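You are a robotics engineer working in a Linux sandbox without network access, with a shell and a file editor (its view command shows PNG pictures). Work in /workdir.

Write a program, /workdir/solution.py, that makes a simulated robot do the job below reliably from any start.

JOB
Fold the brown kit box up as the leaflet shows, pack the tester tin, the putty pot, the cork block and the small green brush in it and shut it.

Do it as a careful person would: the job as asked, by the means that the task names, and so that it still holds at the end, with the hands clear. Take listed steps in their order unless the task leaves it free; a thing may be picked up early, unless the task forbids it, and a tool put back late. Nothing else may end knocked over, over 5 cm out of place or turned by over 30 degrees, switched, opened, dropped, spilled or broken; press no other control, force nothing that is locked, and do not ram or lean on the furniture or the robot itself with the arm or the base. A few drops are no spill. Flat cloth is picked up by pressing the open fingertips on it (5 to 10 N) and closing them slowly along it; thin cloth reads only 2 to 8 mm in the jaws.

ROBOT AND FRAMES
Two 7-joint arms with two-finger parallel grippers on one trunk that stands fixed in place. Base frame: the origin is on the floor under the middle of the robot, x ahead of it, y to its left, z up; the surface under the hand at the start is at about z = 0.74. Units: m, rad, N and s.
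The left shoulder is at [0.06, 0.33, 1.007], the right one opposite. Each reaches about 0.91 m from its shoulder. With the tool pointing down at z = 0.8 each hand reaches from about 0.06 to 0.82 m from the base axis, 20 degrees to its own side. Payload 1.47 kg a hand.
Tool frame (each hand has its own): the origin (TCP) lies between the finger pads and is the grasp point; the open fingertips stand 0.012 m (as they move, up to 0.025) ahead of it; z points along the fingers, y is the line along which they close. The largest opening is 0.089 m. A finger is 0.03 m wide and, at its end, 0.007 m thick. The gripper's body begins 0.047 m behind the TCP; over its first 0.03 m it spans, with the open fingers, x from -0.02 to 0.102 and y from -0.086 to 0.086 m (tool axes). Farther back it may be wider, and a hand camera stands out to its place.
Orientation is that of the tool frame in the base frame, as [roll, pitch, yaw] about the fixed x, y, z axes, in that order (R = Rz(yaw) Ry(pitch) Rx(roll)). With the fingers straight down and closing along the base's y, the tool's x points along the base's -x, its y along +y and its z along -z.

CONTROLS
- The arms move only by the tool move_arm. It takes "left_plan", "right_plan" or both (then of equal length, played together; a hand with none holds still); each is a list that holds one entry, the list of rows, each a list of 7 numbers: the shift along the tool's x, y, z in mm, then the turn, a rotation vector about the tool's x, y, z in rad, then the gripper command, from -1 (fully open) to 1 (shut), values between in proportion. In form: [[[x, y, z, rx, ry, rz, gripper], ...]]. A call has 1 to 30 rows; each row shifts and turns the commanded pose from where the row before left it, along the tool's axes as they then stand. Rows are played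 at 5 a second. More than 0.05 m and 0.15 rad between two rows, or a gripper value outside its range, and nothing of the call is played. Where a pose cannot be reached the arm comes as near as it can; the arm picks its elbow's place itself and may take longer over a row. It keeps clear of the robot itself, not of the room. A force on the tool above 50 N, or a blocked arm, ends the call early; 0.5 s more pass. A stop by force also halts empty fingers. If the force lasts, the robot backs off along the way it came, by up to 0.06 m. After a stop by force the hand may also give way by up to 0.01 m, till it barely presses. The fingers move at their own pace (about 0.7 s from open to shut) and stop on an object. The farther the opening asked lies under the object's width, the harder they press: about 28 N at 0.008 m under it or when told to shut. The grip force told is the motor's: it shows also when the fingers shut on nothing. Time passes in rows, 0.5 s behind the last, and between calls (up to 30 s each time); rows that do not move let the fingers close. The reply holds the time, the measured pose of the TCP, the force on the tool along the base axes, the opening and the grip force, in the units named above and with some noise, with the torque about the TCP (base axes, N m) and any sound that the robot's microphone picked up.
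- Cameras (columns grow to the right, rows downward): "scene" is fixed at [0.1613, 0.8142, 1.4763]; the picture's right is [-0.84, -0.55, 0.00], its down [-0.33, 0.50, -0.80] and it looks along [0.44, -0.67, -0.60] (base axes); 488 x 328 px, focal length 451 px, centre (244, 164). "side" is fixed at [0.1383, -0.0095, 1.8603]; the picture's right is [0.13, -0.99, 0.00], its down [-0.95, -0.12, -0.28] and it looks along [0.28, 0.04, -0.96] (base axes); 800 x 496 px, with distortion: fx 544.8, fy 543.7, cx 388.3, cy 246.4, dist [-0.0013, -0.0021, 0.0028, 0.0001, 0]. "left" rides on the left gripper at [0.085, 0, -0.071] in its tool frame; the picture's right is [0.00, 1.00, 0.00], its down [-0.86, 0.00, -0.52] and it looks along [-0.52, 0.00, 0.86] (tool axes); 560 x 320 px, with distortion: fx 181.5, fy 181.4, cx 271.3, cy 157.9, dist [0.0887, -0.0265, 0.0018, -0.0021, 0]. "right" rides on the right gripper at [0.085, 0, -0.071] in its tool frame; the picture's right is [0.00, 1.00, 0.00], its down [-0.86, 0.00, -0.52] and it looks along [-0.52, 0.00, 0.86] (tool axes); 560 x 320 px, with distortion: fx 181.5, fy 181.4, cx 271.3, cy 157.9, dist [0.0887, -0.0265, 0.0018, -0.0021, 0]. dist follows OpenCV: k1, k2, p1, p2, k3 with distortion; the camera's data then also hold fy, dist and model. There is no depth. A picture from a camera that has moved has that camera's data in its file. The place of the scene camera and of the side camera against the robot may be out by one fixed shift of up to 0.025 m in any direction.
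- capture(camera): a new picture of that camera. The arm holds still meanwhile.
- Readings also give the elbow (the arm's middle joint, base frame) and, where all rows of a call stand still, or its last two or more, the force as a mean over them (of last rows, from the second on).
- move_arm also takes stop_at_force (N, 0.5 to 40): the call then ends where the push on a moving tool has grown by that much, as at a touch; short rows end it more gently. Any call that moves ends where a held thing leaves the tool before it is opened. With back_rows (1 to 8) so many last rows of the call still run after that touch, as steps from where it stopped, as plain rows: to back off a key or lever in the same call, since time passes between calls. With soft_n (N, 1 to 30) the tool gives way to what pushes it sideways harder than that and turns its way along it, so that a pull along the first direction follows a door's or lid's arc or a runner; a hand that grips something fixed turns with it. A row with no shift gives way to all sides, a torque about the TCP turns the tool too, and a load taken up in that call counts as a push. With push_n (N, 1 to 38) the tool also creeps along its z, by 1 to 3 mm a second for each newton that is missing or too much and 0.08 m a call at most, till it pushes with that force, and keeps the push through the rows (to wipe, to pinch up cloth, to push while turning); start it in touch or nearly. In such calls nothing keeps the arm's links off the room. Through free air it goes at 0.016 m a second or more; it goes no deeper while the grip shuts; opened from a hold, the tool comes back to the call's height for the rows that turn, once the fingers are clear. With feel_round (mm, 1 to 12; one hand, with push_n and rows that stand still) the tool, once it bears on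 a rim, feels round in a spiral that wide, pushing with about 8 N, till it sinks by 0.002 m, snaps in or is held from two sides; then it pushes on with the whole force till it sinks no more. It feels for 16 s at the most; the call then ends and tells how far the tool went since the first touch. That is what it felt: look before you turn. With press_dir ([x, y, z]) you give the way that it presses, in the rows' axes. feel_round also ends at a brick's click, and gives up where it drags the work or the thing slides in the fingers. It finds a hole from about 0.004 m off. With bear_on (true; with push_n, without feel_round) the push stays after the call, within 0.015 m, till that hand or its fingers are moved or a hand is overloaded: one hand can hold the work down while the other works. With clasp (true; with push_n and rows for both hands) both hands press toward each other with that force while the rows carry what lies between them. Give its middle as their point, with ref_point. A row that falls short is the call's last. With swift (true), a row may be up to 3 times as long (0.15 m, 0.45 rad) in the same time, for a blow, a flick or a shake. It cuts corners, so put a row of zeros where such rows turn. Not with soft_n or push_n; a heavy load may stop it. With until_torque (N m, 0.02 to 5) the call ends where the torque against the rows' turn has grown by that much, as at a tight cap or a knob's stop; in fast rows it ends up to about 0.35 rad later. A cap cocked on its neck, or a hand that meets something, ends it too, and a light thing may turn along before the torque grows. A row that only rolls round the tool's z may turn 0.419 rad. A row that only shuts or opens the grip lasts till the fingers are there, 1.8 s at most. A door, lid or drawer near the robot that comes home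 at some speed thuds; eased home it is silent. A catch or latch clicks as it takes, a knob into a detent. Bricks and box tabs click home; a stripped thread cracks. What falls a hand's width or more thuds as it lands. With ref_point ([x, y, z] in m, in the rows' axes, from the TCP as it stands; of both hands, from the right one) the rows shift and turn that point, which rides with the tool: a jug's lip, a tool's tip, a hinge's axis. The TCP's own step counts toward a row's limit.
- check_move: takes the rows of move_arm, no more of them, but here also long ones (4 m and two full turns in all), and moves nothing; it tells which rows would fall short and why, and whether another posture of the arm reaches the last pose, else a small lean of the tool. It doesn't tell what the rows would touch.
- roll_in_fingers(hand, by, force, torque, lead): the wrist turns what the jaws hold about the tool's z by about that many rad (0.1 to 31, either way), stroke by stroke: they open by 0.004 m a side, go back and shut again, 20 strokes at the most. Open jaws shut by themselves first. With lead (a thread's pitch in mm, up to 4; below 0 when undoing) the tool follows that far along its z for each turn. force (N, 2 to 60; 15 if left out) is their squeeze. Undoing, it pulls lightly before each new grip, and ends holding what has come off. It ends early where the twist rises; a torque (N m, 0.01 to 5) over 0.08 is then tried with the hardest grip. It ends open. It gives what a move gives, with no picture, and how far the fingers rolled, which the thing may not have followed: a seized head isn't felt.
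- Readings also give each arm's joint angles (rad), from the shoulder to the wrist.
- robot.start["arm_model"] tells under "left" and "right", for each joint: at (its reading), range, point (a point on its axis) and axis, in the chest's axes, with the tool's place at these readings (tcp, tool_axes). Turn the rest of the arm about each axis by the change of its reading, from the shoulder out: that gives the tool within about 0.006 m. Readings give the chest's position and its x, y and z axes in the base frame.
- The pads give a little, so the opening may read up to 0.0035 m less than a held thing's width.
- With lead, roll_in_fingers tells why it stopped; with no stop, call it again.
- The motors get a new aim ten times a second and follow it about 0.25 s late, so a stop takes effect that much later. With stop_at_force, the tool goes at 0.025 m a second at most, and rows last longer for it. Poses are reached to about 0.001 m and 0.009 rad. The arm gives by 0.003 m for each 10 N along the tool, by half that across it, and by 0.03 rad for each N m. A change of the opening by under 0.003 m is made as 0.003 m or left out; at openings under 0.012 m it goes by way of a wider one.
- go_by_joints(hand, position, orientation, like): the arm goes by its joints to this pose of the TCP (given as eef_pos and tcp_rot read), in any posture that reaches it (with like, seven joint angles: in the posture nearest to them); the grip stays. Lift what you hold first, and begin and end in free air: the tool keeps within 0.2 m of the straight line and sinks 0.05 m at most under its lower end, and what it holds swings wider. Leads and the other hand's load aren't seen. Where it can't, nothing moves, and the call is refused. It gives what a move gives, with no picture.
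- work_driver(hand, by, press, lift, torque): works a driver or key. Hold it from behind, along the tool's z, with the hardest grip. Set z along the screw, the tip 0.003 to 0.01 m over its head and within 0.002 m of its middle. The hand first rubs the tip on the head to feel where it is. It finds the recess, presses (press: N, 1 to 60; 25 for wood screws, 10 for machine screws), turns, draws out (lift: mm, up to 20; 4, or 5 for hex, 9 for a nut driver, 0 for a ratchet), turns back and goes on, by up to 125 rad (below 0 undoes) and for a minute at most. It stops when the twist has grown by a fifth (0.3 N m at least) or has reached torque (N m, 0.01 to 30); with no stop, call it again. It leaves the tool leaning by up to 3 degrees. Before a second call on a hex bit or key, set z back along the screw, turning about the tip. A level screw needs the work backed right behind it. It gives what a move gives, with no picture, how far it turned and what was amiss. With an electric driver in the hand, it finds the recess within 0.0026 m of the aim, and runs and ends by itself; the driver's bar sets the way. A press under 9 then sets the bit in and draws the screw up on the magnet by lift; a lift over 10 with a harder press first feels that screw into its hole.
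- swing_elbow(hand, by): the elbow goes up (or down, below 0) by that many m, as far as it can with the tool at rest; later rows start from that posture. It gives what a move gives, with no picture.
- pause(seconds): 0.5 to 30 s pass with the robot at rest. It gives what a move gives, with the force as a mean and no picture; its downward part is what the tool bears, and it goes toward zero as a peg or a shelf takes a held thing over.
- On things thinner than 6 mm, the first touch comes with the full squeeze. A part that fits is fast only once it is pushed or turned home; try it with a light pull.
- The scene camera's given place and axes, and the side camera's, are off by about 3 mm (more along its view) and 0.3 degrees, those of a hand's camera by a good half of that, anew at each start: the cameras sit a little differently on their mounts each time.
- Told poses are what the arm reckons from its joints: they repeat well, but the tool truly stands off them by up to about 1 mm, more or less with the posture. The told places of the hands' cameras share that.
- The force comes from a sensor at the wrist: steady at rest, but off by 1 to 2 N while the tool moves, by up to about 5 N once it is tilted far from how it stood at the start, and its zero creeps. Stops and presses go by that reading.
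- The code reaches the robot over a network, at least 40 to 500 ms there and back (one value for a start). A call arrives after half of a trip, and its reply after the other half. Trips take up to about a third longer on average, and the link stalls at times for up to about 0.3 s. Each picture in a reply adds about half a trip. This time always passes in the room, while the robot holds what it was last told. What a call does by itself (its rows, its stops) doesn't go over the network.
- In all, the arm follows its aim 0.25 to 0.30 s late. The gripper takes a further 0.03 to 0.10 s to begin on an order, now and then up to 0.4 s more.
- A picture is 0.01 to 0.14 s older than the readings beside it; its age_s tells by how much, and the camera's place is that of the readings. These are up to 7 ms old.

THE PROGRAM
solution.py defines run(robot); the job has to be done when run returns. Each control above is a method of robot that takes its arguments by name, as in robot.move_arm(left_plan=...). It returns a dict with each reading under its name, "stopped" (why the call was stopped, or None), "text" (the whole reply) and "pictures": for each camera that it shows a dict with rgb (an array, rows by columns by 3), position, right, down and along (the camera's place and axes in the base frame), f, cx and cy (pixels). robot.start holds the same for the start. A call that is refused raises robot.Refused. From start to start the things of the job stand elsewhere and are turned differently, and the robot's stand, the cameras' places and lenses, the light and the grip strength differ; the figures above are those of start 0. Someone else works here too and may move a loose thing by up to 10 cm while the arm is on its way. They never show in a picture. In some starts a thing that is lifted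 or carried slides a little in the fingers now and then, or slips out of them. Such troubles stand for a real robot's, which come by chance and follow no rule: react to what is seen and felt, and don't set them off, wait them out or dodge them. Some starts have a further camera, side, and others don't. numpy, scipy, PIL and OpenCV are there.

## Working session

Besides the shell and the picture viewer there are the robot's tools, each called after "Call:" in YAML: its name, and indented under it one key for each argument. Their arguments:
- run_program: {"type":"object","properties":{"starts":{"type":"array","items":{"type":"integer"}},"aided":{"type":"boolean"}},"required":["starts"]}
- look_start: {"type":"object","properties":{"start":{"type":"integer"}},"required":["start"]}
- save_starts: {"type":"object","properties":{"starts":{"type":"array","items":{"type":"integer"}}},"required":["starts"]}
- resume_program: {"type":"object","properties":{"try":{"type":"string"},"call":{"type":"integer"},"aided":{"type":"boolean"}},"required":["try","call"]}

Start 0 reads:
t: 0.0
left_eef_pos: [0.3743, 0.1154, 1.0731]
left_tcp_rot: [3.14, -0.002, -3.142]
left_wrist_force: [0.0, 0.0, 0.0]
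left_moment: [0.0, 0.0, 0.0]
left_grip_width: 0.0888
left_grip_force: 0.1
left_joint angles: [1.058, -0.361, -0.377, 2.068, -0.133, 1.414, -2.417]
left_elbow: [0.0479, 0.3899, 1.2979]
right_eef_pos: [0.475, -0.2568, 0.9995]
right_tcp_rot: [3.141, 0.0, -3.142]
right_wrist_force: [0.0, 0.0, 0.0]
right_moment: [0.0, 0.0, 0.0]
right_grip_width: 0.0888
right_grip_force: 0.1
right_joint angles: [1.588, -0.604, -1.162, 2.107, -0.565, 1.342, -2.496]
right_elbow: [0.1111, -0.4793, 1.2601]
chest position: [-0.0, -0.0, 1.007]
chest axes: [[1.0, -0.0002, 0.0], [0.0002, 1.0, 0.0], [0.0, 0.0, 1.0]]
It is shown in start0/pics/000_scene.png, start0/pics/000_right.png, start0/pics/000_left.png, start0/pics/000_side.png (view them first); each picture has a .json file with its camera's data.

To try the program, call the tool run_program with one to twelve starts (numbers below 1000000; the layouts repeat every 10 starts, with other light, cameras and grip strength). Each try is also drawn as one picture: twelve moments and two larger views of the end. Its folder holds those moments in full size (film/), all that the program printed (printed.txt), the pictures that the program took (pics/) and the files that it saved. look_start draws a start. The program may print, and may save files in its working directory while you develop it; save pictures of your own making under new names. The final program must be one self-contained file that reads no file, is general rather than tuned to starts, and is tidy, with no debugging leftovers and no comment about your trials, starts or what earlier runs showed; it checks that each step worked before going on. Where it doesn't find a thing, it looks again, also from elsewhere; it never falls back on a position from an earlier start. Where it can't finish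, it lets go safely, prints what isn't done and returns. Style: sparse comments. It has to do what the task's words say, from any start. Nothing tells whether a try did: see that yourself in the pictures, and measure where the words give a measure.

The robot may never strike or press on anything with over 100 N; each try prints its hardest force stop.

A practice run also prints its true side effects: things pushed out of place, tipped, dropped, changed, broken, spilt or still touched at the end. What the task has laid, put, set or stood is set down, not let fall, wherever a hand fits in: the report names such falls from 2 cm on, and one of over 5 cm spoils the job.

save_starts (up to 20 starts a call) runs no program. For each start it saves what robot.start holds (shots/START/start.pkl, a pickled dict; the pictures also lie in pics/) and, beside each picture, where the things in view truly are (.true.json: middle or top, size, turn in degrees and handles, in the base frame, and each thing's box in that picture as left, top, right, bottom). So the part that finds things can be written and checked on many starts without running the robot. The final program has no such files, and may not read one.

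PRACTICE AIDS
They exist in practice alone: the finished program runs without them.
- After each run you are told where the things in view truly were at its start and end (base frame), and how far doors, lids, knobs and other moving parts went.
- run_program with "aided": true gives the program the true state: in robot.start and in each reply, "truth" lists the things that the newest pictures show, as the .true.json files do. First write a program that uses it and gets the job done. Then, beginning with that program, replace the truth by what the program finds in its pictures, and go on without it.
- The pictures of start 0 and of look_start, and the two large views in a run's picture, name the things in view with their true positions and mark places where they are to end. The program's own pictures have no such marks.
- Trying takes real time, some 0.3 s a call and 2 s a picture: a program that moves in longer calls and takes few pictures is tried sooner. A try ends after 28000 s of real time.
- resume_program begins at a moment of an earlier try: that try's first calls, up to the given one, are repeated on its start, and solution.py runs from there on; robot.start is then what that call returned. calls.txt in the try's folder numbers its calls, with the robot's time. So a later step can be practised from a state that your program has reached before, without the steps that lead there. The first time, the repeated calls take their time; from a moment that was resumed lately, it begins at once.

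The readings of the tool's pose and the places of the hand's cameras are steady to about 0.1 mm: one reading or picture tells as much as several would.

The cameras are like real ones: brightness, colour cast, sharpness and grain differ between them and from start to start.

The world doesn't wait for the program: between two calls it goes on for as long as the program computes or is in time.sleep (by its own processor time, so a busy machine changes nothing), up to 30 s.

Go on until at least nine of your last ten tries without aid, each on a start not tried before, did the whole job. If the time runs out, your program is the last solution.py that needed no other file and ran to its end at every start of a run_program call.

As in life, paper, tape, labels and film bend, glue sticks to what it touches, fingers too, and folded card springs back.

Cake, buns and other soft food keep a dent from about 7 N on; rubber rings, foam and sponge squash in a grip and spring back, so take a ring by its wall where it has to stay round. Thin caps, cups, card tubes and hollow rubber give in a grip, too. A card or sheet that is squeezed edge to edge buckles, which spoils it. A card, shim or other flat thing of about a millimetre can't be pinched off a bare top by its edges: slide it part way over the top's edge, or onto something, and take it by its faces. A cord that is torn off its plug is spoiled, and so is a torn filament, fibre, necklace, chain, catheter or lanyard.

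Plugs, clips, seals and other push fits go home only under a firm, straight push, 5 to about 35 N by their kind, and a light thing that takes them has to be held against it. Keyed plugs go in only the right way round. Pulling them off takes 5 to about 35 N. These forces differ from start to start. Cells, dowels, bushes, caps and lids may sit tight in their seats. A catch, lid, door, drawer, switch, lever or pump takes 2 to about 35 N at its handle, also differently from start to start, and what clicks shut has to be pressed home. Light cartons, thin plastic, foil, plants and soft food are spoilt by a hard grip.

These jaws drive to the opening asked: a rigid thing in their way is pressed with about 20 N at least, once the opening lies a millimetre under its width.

```bash
cd /workdir; ls -laR . | head -60; cat start0/pics/*.json; nproc; free -g; python3 -c "import cv2, numpy, scipy; print(cv2.__version__, numpy.__version__, scipy.__version__)"
```

```text
.:
total 16
drwxr-xr-x  4 agent agent 4096 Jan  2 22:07 .
drwxr-xr-x 22 root  root  4096 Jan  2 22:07 ..
drwxr-xr-x  2 agent agent 4096 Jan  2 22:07 pics
drwxr-xr-x  3 agent agent 4096 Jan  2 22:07 start0

./pics:
total 8
drwxr-xr-x 2 agent agent 4096 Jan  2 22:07 .
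drwxr-xr-x 4 agent agent 4096 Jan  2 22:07 ..

./start0:
total 12
drwxr-xr-x 3 agent agent 4096 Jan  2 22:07 .
drwxr-xr-x 4 agent agent 4096 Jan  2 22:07 ..
drwxr-xr-x 2 agent agent 4096 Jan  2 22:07 pics

./start0/pics:
total 1408
drwxr-xr-x 2 agent agent   4096 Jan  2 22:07 .
drwxr-xr-x 3 agent agent   4096 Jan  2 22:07 ..
-rw-r--r-- 1 agent agent    274 Jan  1  1970 000_left.json
-rw-r--r-- 1 agent agent 273154 Jan  1  1970 000_left.png
-rw-r--r-- 1 agent agent    275 Jan  1  1970 000_right.json
-rw-r--r-- 1 agent agent 297899 Jan  1  1970 000_right.png
-rw-r--r-- 1 agent agent    198 Jan  1  1970 000_scene.json
-rw-r--r-- 1 agent agent 273344 Jan  1  1970 000_scene.png
-rw-r--r-- 1 agent agent    276 Jan  1  1970 000_side.json
-rw-r--r-- 1 agent agent 565831 Jan  1  1970 000_side.png
{"position": [0.2894, 0.115, 1.1431], "right": [-0.0011, 1.0, 0.0029], "down": [0.8563, -0.0006, 0.5164], "along": [0.5164, 0.0031, -0.8563], "f": 181.5, "cx": 271.3, "cy": 157.9, "fy": 181.4, "dist": [0.0887, -0.0265, 0.0018, -0.0021, 0], "model": "radial", "age_s": 0.021}{"position": [0.3891, -0.2571, 1.0698], "right": [0.0001, 1.0, 0.0015], "down": [0.8555, -0.0008, 0.5176], "along": [0.5177, 0.0013, -0.8555], "f": 181.5, "cx": 271.3, "cy": 157.9, "fy": 181.4, "dist": [0.0887, -0.0265, 0.0018, -0.0021, 0], "model": "radial", "age_s": 0.026}{"position": [0.1613, 0.8142, 1.4763], "right": [-0.8382, -0.5453, 0.0], "down": [-0.3265, 0.5018, -0.801], "along": [0.4368, -0.6714, -0.5986], "f": 450.6, "cx": 244.0, "cy": 164.0, "age_s": 0.049}{"position": [0.1383, -0.0095, 1.8603], "right": [0.1291, -0.9916, 0.0], "down": [-0.9522, -0.124, -0.2793], "along": [0.277, 0.0361, -0.9602], "f": 544.8, "cx": 388.3, "cy": 246.4, "fy": 543.7, "dist": [-0.0013, -0.0021, 0.0028, 0.0001, 0], "model": "radial",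 "age_s": 0.023}2
               total        used        free      shared  buff/cache   available
Mem:               3           0           3           0           0           3
Swap:              0           0           0
4.12.0 2.3.5 1.16.1
```

View /workdir/start0/pics/000_scene.png

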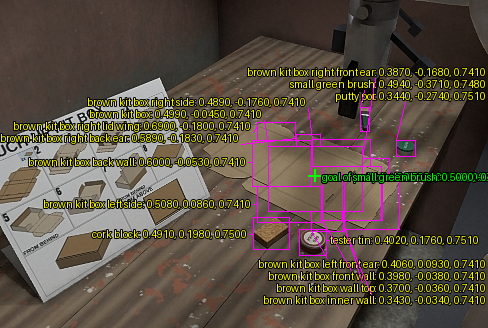

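View /workdir/start0/pics/000_side.png

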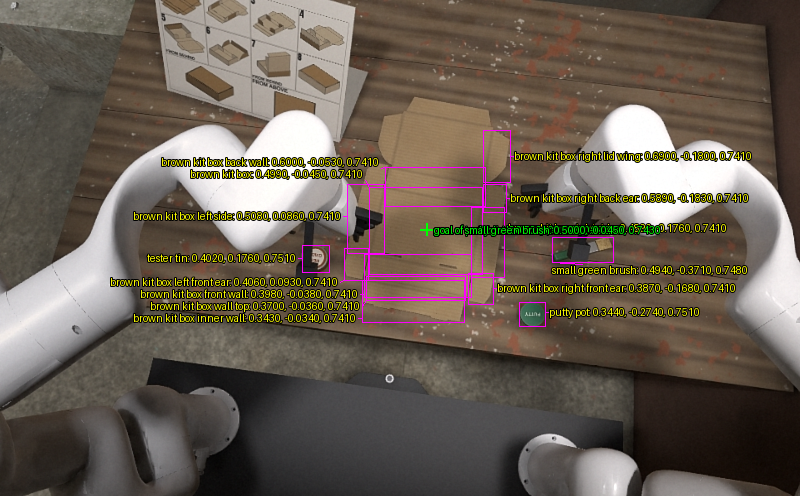

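View /workdir/start0/pics/000_left.png

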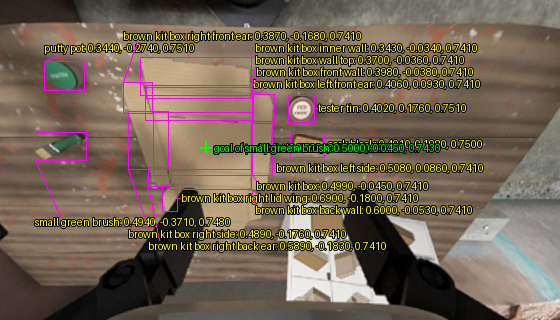

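View /workdir/start0/pics/000_right.png

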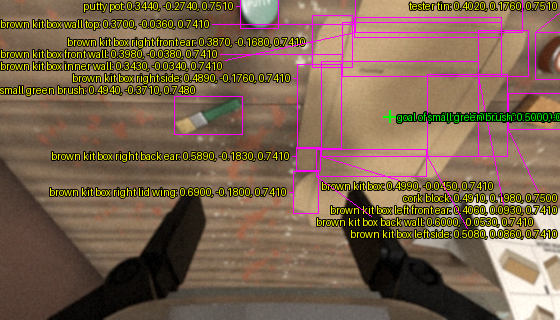

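Call:
save_starts:
  starts: [0,1,2,3,4,5,6,7,8,9,10,11,12,13,14,15,16,17,18,19]

```text
shots/0: start.pkl, pics/000_scene.true.json, pics/000_right.true.json, pics/000_left.true.json, pics/000_side.true.json
shots/1: start.pkl, pics/000_scene.true.json, pics/000_right.true.json, pics/000_left.true.json, pics/000_side.true.json
shots/2: start.pkl, pics/000_scene.true.json, pics/000_right.true.json, pics/000_left.true.json, pics/000_side.true.json
shots/3: start.pkl, pics/000_scene.true.json, pics/000_right.true.json, pics/000_left.true.json, pics/000_side.true.json
shots/4: start.pkl, pics/000_scene.true.json, pics/000_right.true.json, pics/000_left.true.json, pics/000_side.true.json
shots/5: start.pkl, pics/000_scene.true.json, pics/000_right.true.json, pics/000_left.true.json, pics/000_side.true.json
shots/6: start.pkl, pics/000_scene.true.json, pics/000_right.true.json, pics/000_left.true.json, pics/000_side.true.json
shots/7: start.pkl, pics/000_scene.true.json, pics/000_right.true.json, pics/000_left.true.json, pics/000_side.true.json
shots/8: start.pkl, pics/000_scene.true.json, pics/000_right.true.json, pics/000_left.true.json, pics/000_side.true.json
shots/9: start.pkl, pics/000_scene.true.json, pics/000_right.true.json, pics/000_left.true.json, pics/000_side.true.json
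shots/10: start.pkl, pics/000_scene.true.json, pics/000_right.true.json, pics/000_left.true.json, pics/000_side.true.json
shots/11: start.pkl, pics/000_scene.true.json, pics/000_right.true.json, pics/000_left.true.json, pics/000_side.true.json
shots/12: start.pkl, pics/000_scene.true.json, pics/000_right.true.json, pics/000_left.true.json, pics/000_side.true.json
shots/13: start.pkl, pics/000_scene.true.json, pics/000_right.true.json, pics/000_left.true.json, pics/000_side.true.json
shots/14: start.pkl, pics/000_scene.true.json, pics/000_right.true.json, pics/000_left.true.json, pics/000_side.true.json
shots/15: start.pkl, pics/000_scene.true.json, pics/000_right.true.json, pics/000_left.true.json, pics/000_side.true.json
shots/16: start.pkl, pics/000_scene.true.json, pics/000_right.true.json, pics/000_left.true.json, pics/000_side.true.json
shots/17: start.pkl, pics/000_scene.true.json, pics/000_right.true.json, pics/000_left.true.json, pics/000_side.true.json
shots/18: start.pkl, pics/000_scene.true.json, pics/000_right.true.json, pics/000_left.true.json, pics/000_side.true.json
shots/19: start.pkl, pics/000_scene.true.json, pics/000_right.true.json, pics/000_left.true.json, pics/000_side.true.json
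```

```bash
cd /workdir; ls shots/0 shots/0/pics; cat shots/0/pics/000_side.true.json; echo; python3 -c "
import pickle
d=pickle.load(open('shots/0/start.pkl','rb'))
for k,v in d.items():
    if k=='pictures':
        for c,p in v.items(): print(c,{a:(b if a!='rgb' else b.shape) for a,b in p.items()})
    else: print(k,':',v)
"
```

```text
shots/0:
pics
start.pkl

shots/0/pics:
000_left.json
000_left.png
000_left.true.json
000_right.json
000_right.png
000_right.true.json
000_scene.json
000_scene.png
000_scene.true.json
000_side.json
000_side.png
000_side.true.json
{"time_s": 0.0, "things": [{"name": "brown kit box", "centre": [0.499, -0.045, 0.741], "size": [0.213, 0.153, 0.003], "yaw": -94.0, "tilt": 0, "foot_top_z": [0.74, 0.743], "box": [369, 187, 482, 274]}, {"name": "tester tin", "centre": [0.402, 0.176, 0.751], "size": [0.054, 0.054, 0.023], "yaw": 90.0, "tilt": 0, "foot_top_z": [0.74, 0.763], "box": [302, 245, 329, 272]}, {"name": "brown kit box inside", "top": [0.5, -0.045, 0.743], "size": [0.186, 0.116], "yaw": -94.0}, {"name": "putty pot", "centre": [0.344, -0.274, 0.751], "size": [0.049, 0.049, 0.022], "yaw": 96.0, "tilt": 0, "foot_top_z": [0.74, 0.762], "box": [519, 302, 545, 326]}, {"name": "cork block", "centre": [0.491, 0.198, 0.75], "size": [0.069, 0.043, 0.02], "yaw": 76.0, "tilt": 0, "foot_top_z": [0.74, 0.76]}, {"name": "small green brush", "centre": [0.494, -0.371, 0.748], "size": [0.126, 0.025, 0.016], "yaw": -67.0, "tilt": 0, "foot_top_z": [0.74, 0.756], "box": [552, 237, 613, 262]}, {"name": "brown kit box right side", "centre": [0.489, -0.176, 0.741], "moves": "turns", "axis": [-1.0, 0.07, 0.0], "pivot": [0.491, -0.152, 0.741], "now": 0.0, "shut_open": [90.0, 0.0], "box": [471, 207, 504, 277]}, {"name": "brown kit box right front ear", "centre":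 [0.387, -0.168, 0.741], "handles": [[0.364, -0.163, 0.741]], "moves": "turns", "axis": [0.07, 1.0, 0.0], "pivot": [0.416, -0.171, 0.741], "now": -0.0, "shut_open": [90.0, 0.0], "box": [468, 273, 493, 304]}, {"name": "brown kit box right back ear", "centre": [0.589, -0.183, 0.741], "handles": [[0.611, -0.181, 0.741]], "moves": "turns", "axis": [-0.07, -1.0, 0.0], "pivot": [0.562, -0.182, 0.741], "now": 0.0, "shut_open": [90.0, 0.0], "box": [483, 184, 506, 212]}, {"name": "brown kit box left front ear", "centre": [0.406, 0.093, 0.741], "handles": [[0.383, 0.085, 0.741]], "moves": "turns", "axis": [0.07, 1.0, 0.0], "pivot": [0.435, 0.091, 0.741], "now": -0.0, "shut_open": [90.0, 0.0], "box": [344, 248, 368, 280]}, {"name": "brown kit box right lid wing", "centre": [0.69, -0.18, 0.741], "handles": [[0.7, -0.195, 0.741]], "moves": "turns", "axis": [-1.0, 0.07, 0.0], "pivot": [0.688, -0.161, 0.741], "now": 0.0, "shut_open": [90.0, 0.0], "box": [483, 130, 510, 182]}, {"name": "brown kit box front wall", "centre": [0.398, -0.038, 0.741], "moves": "turns", "axis": [0.07, 1.0, 0.0], "pivot": [0.422, -0.04, 0.741], "now": -0.0, "shut_open": [90.0, 0.0], "box": [364, 254, 471, 297]}, {"name": "brown kit box back wall", "centre": [0.6, -0.053, 0.741], "moves": "turns", "axis": [-0.07, -1.0, 0.0], "pivot": [0.575, -0.051, 0.741], "now": -0.0, "shut_open": [90.0, 0.0], "box": [385, 167, 485, 206]}, {"name": "brown kit box wall top", "centre": [0.37, -0.036, 0.741], "moves": "turns", "axis": [0.07, 1.0, 0.0], "pivot": [0.373, -0.036, 0.741], "now": -0.0, "shut_open": [90.0, 0.0], "box": [366, 276, 465, 300]}, {"name": "brown kit box left side", "centre": [0.508, 0.086, 0.741], "moves": "turns", "axis": [1.0, -0.07, 0.0], "pivot": [0.506, 0.061, 0.741], "now": 0.0, "shut_open": [90.0, 0.0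], "box": [347, 184, 384, 253]}, {"name": "brown kit box inner wall", "centre": [0.343, -0.034, 0.741], "handles": [[0.326, -0.033, 0.741]], "moves": "turns", "axis": [0.07, 1.0, 0.0], "pivot": [0.367, -0.036, 0.741], "now": -0.0, "shut_open": [90.0, 0.0], "box": [362, 280, 464, 322]}]}
stopped : None
text : t: 0.0
left_eef_pos: [0.3743, 0.1154, 1.0731]
left_tcp_rot: [3.14, -0.002, -3.142]
left_wrist_force: [0.0, 0.0, 0.0]
left_moment: [0.0, 0.0, 0.0]
left_grip_width: 0.0888
left_grip_force: 0.1
left_joint angles: [1.058, -0.361, -0.377, 2.068, -0.133, 1.414, -2.417]
left_elbow: [0.0479, 0.3899, 1.2979]
right_eef_pos: [0.475, -0.2568, 0.9995]
right_tcp_rot: [3.141, 0.0, -3.142]
right_wrist_force: [0.0, 0.0, 0.0]
right_moment: [0.0, 0.0, 0.0]
right_grip_width: 0.0888
right_grip_force: 0.1
right_joint angles: [1.588, -0.604, -1.162, 2.107, -0.565, 1.342, -2.496]
right_elbow: [0.1111, -0.4793, 1.2601]
chest position: [-0.0, -0.0, 1.007]
chest axes: [[1.0, -0.0002, 0.0], [0.0002, 1.0, 0.0], [0.0, 0.0, 1.0]]
t : 0.0
left_eef_pos : [0.3743, 0.1154, 1.0731]
left_tcp_rot : [3.14, -0.002, -3.142]
left_wrist_force : [0.0, 0.0, 0.0]
left_moment : [0.0, 0.0, 0.0]
left_grip_width : 0.0888
left_grip_force : 0.1
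left_joint angles : [1.058, -0.361, -0.377, 2.068, -0.133, 1.414, -2.417]
left_elbow : [0.0479, 0.3899, 1.2979]
right_eef_pos : [0.475, -0.2568, 0.9995]
right_tcp_rot : [3.141, 0.0, -3.142]
right_wrist_force : [0.0, 0.0, 0.0]
right_moment : [0.0, 0.0, 0.0]
right_grip_width : 0.0888
right_grip_force : 0.1
right_joint angles : [1.588, -0.604, -1.162, 2.107, -0.565, 1.342, -2.496]
right_elbow : [0.1111, -0.4793, 1.2601]
chest position : [-0.0, -0.0, 1.007]
chest axes : [[1.0, -0.0002, 0.0], [0.0002, 1.0, 0.0], [0.0, 0.0, 1.0]]
scene {'position': array([0.1613, 0.8142, 1.4763]), 'right': array([-0.8382, -0.5453,  0.    ]), 'down': array([-0.3265,  0.5018, -0.801 ]), 'along': array([ 0.4368, -0.6714, -0.5986]), 'f': 450.6, 'cx': 244.0, 'cy': 164.0, 'age_s': 0.049, 'rgb': (328, 488, 3)}
right {'position': array([ 0.3891, -0.2571,  1.0698]), 'right': array([1.0e-04, 1.0e+00, 1.5e-03]), 'down': array([ 8.555e-01, -8.000e-04,  5.176e-01]), 'along': array([ 0.5177,  0.0013, -0.8555]), 'f': 181.5, 'cx': 271.3, 'cy': 157.9, 'fy': 181.4, 'dist': array([ 0.0887, -0.0265,  0.0018, -0.0021,  0.    ]), 'model': 'radial', 'age_s': 0.026, 'rgb': (320, 560, 3)}
left {'position': array([0.2894, 0.115 , 1.1431]), 'right': array([-0.0011,  1.    ,  0.0029]), 'down': array([ 8.563e-01, -6.000e-04,  5.164e-01]), 'along': array([ 0.5164,  0.0031, -0.8563]), 'f': 181.5, 'cx': 271.3, 'cy': 157.9, 'fy': 181.4, 'dist': array([ 0.0887, -0.0265,  0.0018, -0.0021,  0.    ]), 'model': 'radial', 'age_s': 0.021, 'rgb': (320, 560, 3)}
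side {'position': array([ 0.1383, -0.0095,  1.8603]), 'right': array([ 0.1291, -0.9916,  0.    ]), 'down': array([-0.9522, -0.124 , -0.2793]), 'along': array([ 0.277 ,  0.0361, -0.9602]), 'f': 544.8, 'cx': 388.3, 'cy': 246.4, 'fy': 543.7, 'dist': array([-0.0013, -0.0021,  0.0028,  0.0001,  0.    ]), 'model': 'radial', 'age_s': 0.023, 'rgb': (496, 800, 3)}
arm_model : {'left': {'at': [1.05697, -0.36128, -0.37664, 2.06909, -0.13212, 1.41319, -2.41693], 'range': [[-3.05433, 3.05433], [-2.02458, 2.05949], [-3.05433, 3.05433], [-0.05236, 3.15905], [-3.05433, 3.05433], [-1.65806, 3.10669], [-3.05433, 3.05433]], 'point': [[0.06, 0.33, 0.0], [0.06, 0.33, 0.0], [0.0091, 0.4202, 0.2741], [0.0484, 0.3899, 0.2913], [0.3177, 0.1656, 0.313], [0.3177, 0.1656, 0.313], [0.3745, 0.1153, 0.2159]], 'axis': [[0.0, 0.0, -1.0], [0.8709, 0.4915, 0.0], [0.1737, -0.3078, -0.9355], [0.6407, 0.7567, -0.13], [-0.74, 0.6538, 0.1583], [0.6621, 0.7494, 0.0001], [0.0009, -0.0009, 1.0]], 'slides': [False, False, False, False, False, False, False], 'tcp': [0.3744, 0.1155, 0.0661], 'tool_axes': [[-1.0, -0.001, 0.0009], [-0.001, 1.0, 0.0009], [-0.0009, 0.0009, -1.0]]}, 'right': {'at': [1.58825, -0.60458, -1.16221, 2.10731, -0.56584, 1.34198, -2.49634], 'range': [[-3.05433, 3.05433], [-2.02458, 2.05949], [-3.05433, 3.05433], [-0.05236, 3.15905], [-3.05433, 3.05433], [-1.65806, 3.10669], [-3.05433, 3.05433]], 'point': [[0.06, -0.33, 0.0], [0.06, -0.33, 0.0], [0.0629, -0.4965, 0.2411], [0.1108, -0.4785, 0.2529], [0.4143, -0.3024, 0.2391], [0.4143, -0.3024, 0.2391], [0.4751, -0.2567, 0.1422]], 'axis': [[0.0, 0.0, 1.0], [-0.9998, -0.0175, 0.0], [0.0099, -0.5683, 0.8228], [-0.4104, 0.748, 0.5216], [0.7787, 0.5851, -0.2264], [-0.6009, 0.7993, -0.0007], [0.0007, -0.0004, -1.0]], 'slides': [False, False, False, False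, False, False, False], 'tcp': [0.4752, -0.2568, -0.0076], 'tool_axes': [[-1.0, 0.0006, -0.0007], [0.0006, 1.0, -0.0004], [0.0007, -0.0004, -1.0]]}}
```

View /workdir/shots/0/pics/000_side.png

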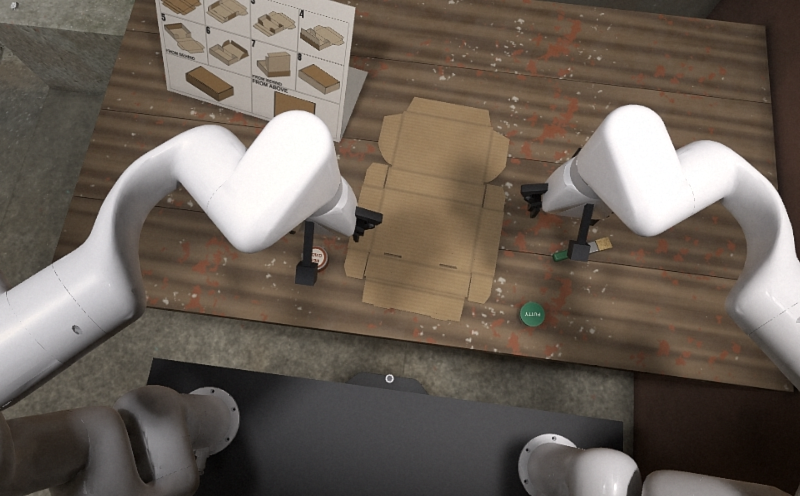

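View /workdir/shots/0/pics/000_scene.png

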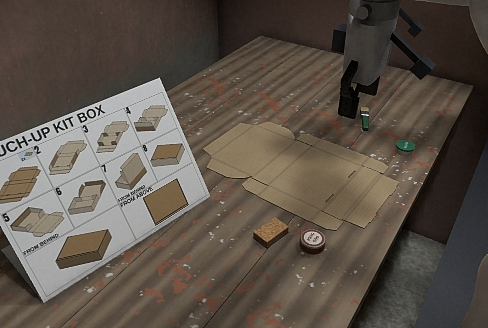

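```bash
cd /workdir; mkdir -p tmp; python3 -c "
import pickle, cv2, numpy as np, json
ims=[];ims2=[]
for s in range(10):
    d=pickle.load(open(f'shots/{s}/start.pkl','rb'))
    im=d['pictures']['scene']['rgb'][...,::-1].copy()
    print(s,{c:p['rgb'].shape for c,p in d['pictures'].items()}, d['pictures']['scene']['position'], d['left_eef_pos'], d['right_eef_pos'], d['chest position'])
    im=cv2.resize(im,(488,328))
    cv2.putText(im,str(s),(5,25),0,1,(0,255,255),2)
    ims.append(im)
    im=d['pictures']['side']['rgb'][...,::-1].copy()
    im=cv2.resize(im,(600,372))
    cv2.putText(im,str(s),(5,25),0,1,(0,255,255),2)
    ims2.append(im)
ims+= [ims[0]*0]*2
ims2+= [ims2[0]*0]*2
cv2.imwrite('tmp/m1.png',np.vstack([np.hstack(ims[i*3:i*3+3]) for i in range(4)]))
cv2.imwrite('tmp/m2.png',np.vstack([np.hstack(ims2[i*3:i*3+3]) for i in range(4)]))
for s in range(20):
    T={}
    for c in ['scene','side','left','right']:
        for t in json.load(open(f'shots/{s}/pics/000_{c}.true.json'))['things']: T[t['name']]=t
    print('--',s)
    for n,t in T.items():
        if 'size' in t: print('   ',n,t.get('centre',t.get('top')),t['size'],t['yaw'])
" | head -90
```

```text
0 {'scene': (328, 488, 3), 'right': (320, 560, 3), 'left': (320, 560, 3), 'side': (496, 800, 3)} [0.1613 0.8142 1.4763] [0.3743, 0.1154, 1.0731] [0.475, -0.2568, 0.9995] [-0.0, -0.0, 1.007]
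1 {'scene': (328, 488, 3), 'right': (320, 560, 3), 'left': (320, 560, 3), 'side': (496, 800, 3)} [1.0161 0.2628 1.6557] [0.435, 0.1578, 1.0003] [0.4722, -0.2447, 0.9858] [0.0, 0.0, 1.0071]
2 {'scene': (328, 488, 3), 'right': (320, 560, 3), 'left': (320, 560, 3), 'side': (496, 800, 3)} [0.0091 0.735  1.492 ] [0.4376, 0.1504, 1.0455] [0.3849, -0.2574, 1.0702] [0.0001, 0.0, 1.0071]
3 {'scene': (328, 488, 3), 'right': (320, 560, 3), 'left': (320, 560, 3), 'side': (496, 800, 3)} [1.0547 0.3633 1.6485] [0.4633, 0.2664, 1.0136] [0.4411, -0.1397, 1.0059] [0.0001, 0.0001, 1.0072]
4 {'scene': (328, 488, 3), 'right': (320, 560, 3), 'left': (320, 560, 3), 'side': (496, 800, 3)} [0.324  0.8479 1.5283] [0.4064, 0.2205, 1.0827] [0.4445, -0.1282, 0.9929] [-0.0001, 0.0001, 1.0072]
5 {'scene': (328, 488, 3), 'right': (320, 560, 3), 'left': (320, 560, 3), 'side': (496, 800, 3)} [ 0.853  -0.3132  1.6956] [0.4658, 0.189, 0.9922] [0.4121, -0.2105, 1.0676] [-0.0, 0.0001, 1.0072]
6 {'scene': (328, 488, 3), 'right': (320, 560, 3), 'left': (320, 560, 3), 'side': (496, 800, 3)} [0.0812 0.7164 1.4334] [0.4531, 0.095, 1.0264] [0.4009, -0.2317, 1.0377] [-0.0, 0.0002, 1.0069]
7 {'scene': (328, 488, 3), 'right': (320, 560, 3), 'left': (320, 560, 3), 'side': (496, 800, 3)} [0.1916 0.9012 1.4226] [0.5762, 0.2739, 0.9912] [0.4198, -0.1946, 1.0634] [-0.0001, 0.0, 1.0071]
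8 {'scene': (328, 488, 3), 'right': (320, 560, 3), 'left': (320, 560, 3), 'side': (496, 800, 3)} [ 0.9346 -0.3417  1.6632] [0.3893, 0.0463, 1.0829] [0.4339, -0.3113, 1.0212] [0.0, -0.0, 1.007]
9 {'scene': (328, 488, 3), 'right': (320, 560, 3), 'left': (320, 560, 3), 'side': (496, 800, 3)} [0.1548 1.2618 1.5629] [0.4858, 0.2853, 1.0145] [0.4505, -0.1065, 1.0231] [0.0, 0.0001, 1.0071]
-- 0
    brown kit box [0.499, -0.045, 0.741] [0.213, 0.153, 0.003] -94.0
    tester tin [0.402, 0.176, 0.751] [0.054, 0.054, 0.023] 90.0
    brown kit box inside [0.5, -0.045, 0.743] [0.186, 0.116] -94.0
    putty pot [0.344, -0.274, 0.751] [0.049, 0.049, 0.022] 96.0
    cork block [0.491, 0.198, 0.75] [0.069, 0.043, 0.02] 76.0
    small green brush [0.494, -0.371, 0.748] [0.126, 0.025, 0.016] -67.0
-- 1
    brown kit box [0.465, -0.046, 0.741] [0.213, 0.153, 0.003] -98.0
    tester tin [0.372, 0.168, 0.751] [0.054, 0.054, 0.023] -18.0
    brown kit box inside [0.467, -0.046, 0.743] [0.186, 0.116] -98.0
    putty pot [0.363, -0.247, 0.751] [0.049, 0.049, 0.022] -178.0
    cork block [0.519, 0.255, 0.75] [0.069, 0.043, 0.02] -18.0
    small green brush [0.544, -0.344, 0.748] [0.126, 0.025, 0.016] 179.0
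-- 2
    brown kit box [0.434, -0.053, 0.741] [0.213, 0.153, 0.003] -78.0
    tester tin [0.372, 0.245, 0.751] [0.054, 0.054, 0.023] 96.0
    brown kit box inside [0.436, -0.053, 0.743] [0.186, 0.116] -78.0
    putty pot [0.37, -0.313, 0.751] [0.049, 0.049, 0.022] -86.0
    cork block [0.511, 0.228, 0.75] [0.069, 0.043, 0.02] -98.0
    small green brush [0.509, -0.308, 0.748] [0.126, 0.025, 0.016] -48.0
-- 3
    brown kit box [0.458, 0.037, 0.741] [0.213, 0.153, 0.003] -77.0
    tester tin [0.407, 0.314, 0.751] [0.054, 0.054, 0.023] 87.0
    brown kit box inside [0.46, 0.037, 0.743] [0.186, 0.116] -77.0
    putty pot [0.403, -0.27, 0.751] [0.049, 0.049, 0.022] -74.0
    cork block [0.527, 0.262, 0.75] [0.069, 0.043, 0.02] -27.0
    small green brush [0.545, -0.224, 0.748] [0.126, 0.025, 0.016] -113.0
-- 4
    brown kit box [0.537, 0.038, 0.741] [0.213, 0.153, 0.003] -114.0
    tester tin [0.508, 0.287, 0.751] [0.054, 0.054, 0.023] -110.0
    brown kit box inside [0.538, 0.037, 0.743] [0.186, 0.116] -114.0
    putty pot [0.456, -0.247, 0.751] [0.049, 0.049, 0.022] 28.0
    cork block [0.623, 0.287, 0.75] [0.069, 0.043, 0.02] -66.0
    small green brush [0.584, -0.275, 0.748] [0.126, 0.025, 0.016] 74.0
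-- 5
    brown kit box [0.484, -0.002, 0.741] [0.213, 0.153, 0.003] -68.0
    tester tin [0.465, 0.282, 0.751] [0.054, 0.054, 0.023] -77.0
    brown kit box inside [0.485, -0.002, 0.743] [0.186, 0.116] -68.0
    putty pot [0.401, -0.246, 0.751] [0.049, 0.049, 0.022] 61.0
    cork block [0.551, 0.32, 0.75] [0.069, 0.043, 0.02] -103.0
    small green brush [0.565, -0.309, 0.748] [0.126, 0.025, 0.016] 25.0
-- 6
    brown kit box [0.548, -0.068, 0.741] [0.213, 0.153, 0.003] -71.0
    tester tin [0.41, 0.163, 0.751] [0.054, 0.054, 0.023] 149.0
    brown kit box inside [0.55, -0.067, 0.743] [0.186, 0.116] -71.0
    putty pot [0.396, -0.317, 0.751] [0.049, 0.049, 0.022] -7.0
    cork block [0.567, 0.217, 0.75] [0.069, 0.043, 0.02] -112.0
    small green brush [0.555, -0.36, 0.748] [0.126, 0.025, 0.016] -157.0
-- 7
    brown kit box [0.544, -0.008, 0.741] [0.213, 0.153, 0.003] -105.0
    tester tin [0.483, 0.263, 0.751] [0.054, 0.054, 0.023] -143.0
    brown kit box inside [0.546, -0.009, 0.743] [0.186, 0.116] -105.0
    putty pot [0.445, -0.198, 0.751] [0.049, 0.049, 0.022] 122.0
    cork block [0.601, 0.247, 0.75] [0.069, 0.043, 0.02] 68.0
    small green brush [0.568, -0.262, 0.748] [0.126, 0.025, 0.016] 72.0
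    box leaflet [0.862, 0.454, 0.873] [0.42, 0.193, 0.265] -97.0
-- 8
    brown kit box [0.519, -0.129, 0.741] [0.213, 0.153, 0.003] -89.0
    tester tin [0.36, 0.149, 0.751] [0.054, 0.054, 0.023] -139.0
    brown kit box inside [0.521, -0.129, 0.743] [0.186, 0.116] -89.0
    putty pot [0.341, -0.325, 0.751] [0.049, 0.049, 0.022] -12.0
    cork block [0.511, 0.165, 0.75] [0.069, 0.043, 0.02] -37.0
    small green brush [0.476, -0.387, 0.748] [0.126, 0.025, 0.016] 41.0
-- 9
    brown kit box [0.457, 0.085, 0.741] [0.213, 0.153, 0.003] -105.0
    tester tin [0.377, 0.361, 0.751] [0.054, 0.054, 0.023] -52.0
    brown kit box inside [0.458, 0.085, 0.743] [0.186, 0.116] -105.0
    putty pot [0.377, -0.151, 0.751] [0.049, 0.049, 0.022] -13.0
    cork block [0.489, 0.372, 0.75] [0.069, 0.043, 0.02] 56.0
    small green brush [0.513, -0.281, 0.748] [0.126, 0.025, 0.016] 57.0
-- 10
    brown kit box [0.499, -0.045, 0.741] [0.213, 0.153, 0.003] -94.0
    tester tin [0.402, 0.176, 0.751] [0.054, 0.054, 0.023] 90.0
    brown kit box inside [0.5, -0.045, 0.743] [0.186, 0.116] -94.0
    putty pot [0.344, -0.274, 0.751] [0.049, 0.049, 0.022] 96.0
    cork block [0.491, 0.198, 0.75] [0.069, 0.043, 0.02] 76.0
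    small green brush [0.494, -0.371, 0.748] [0.126, 0.025, 0.016] -67.0
-- 11
    brown kit box [0.465, -0.046, 0.741] [0.213, 0.153, 0.003] -98.0Exception ignored on flushing sys.stdout:
BrokenPipeError: [Errno 32] Broken pipe
```

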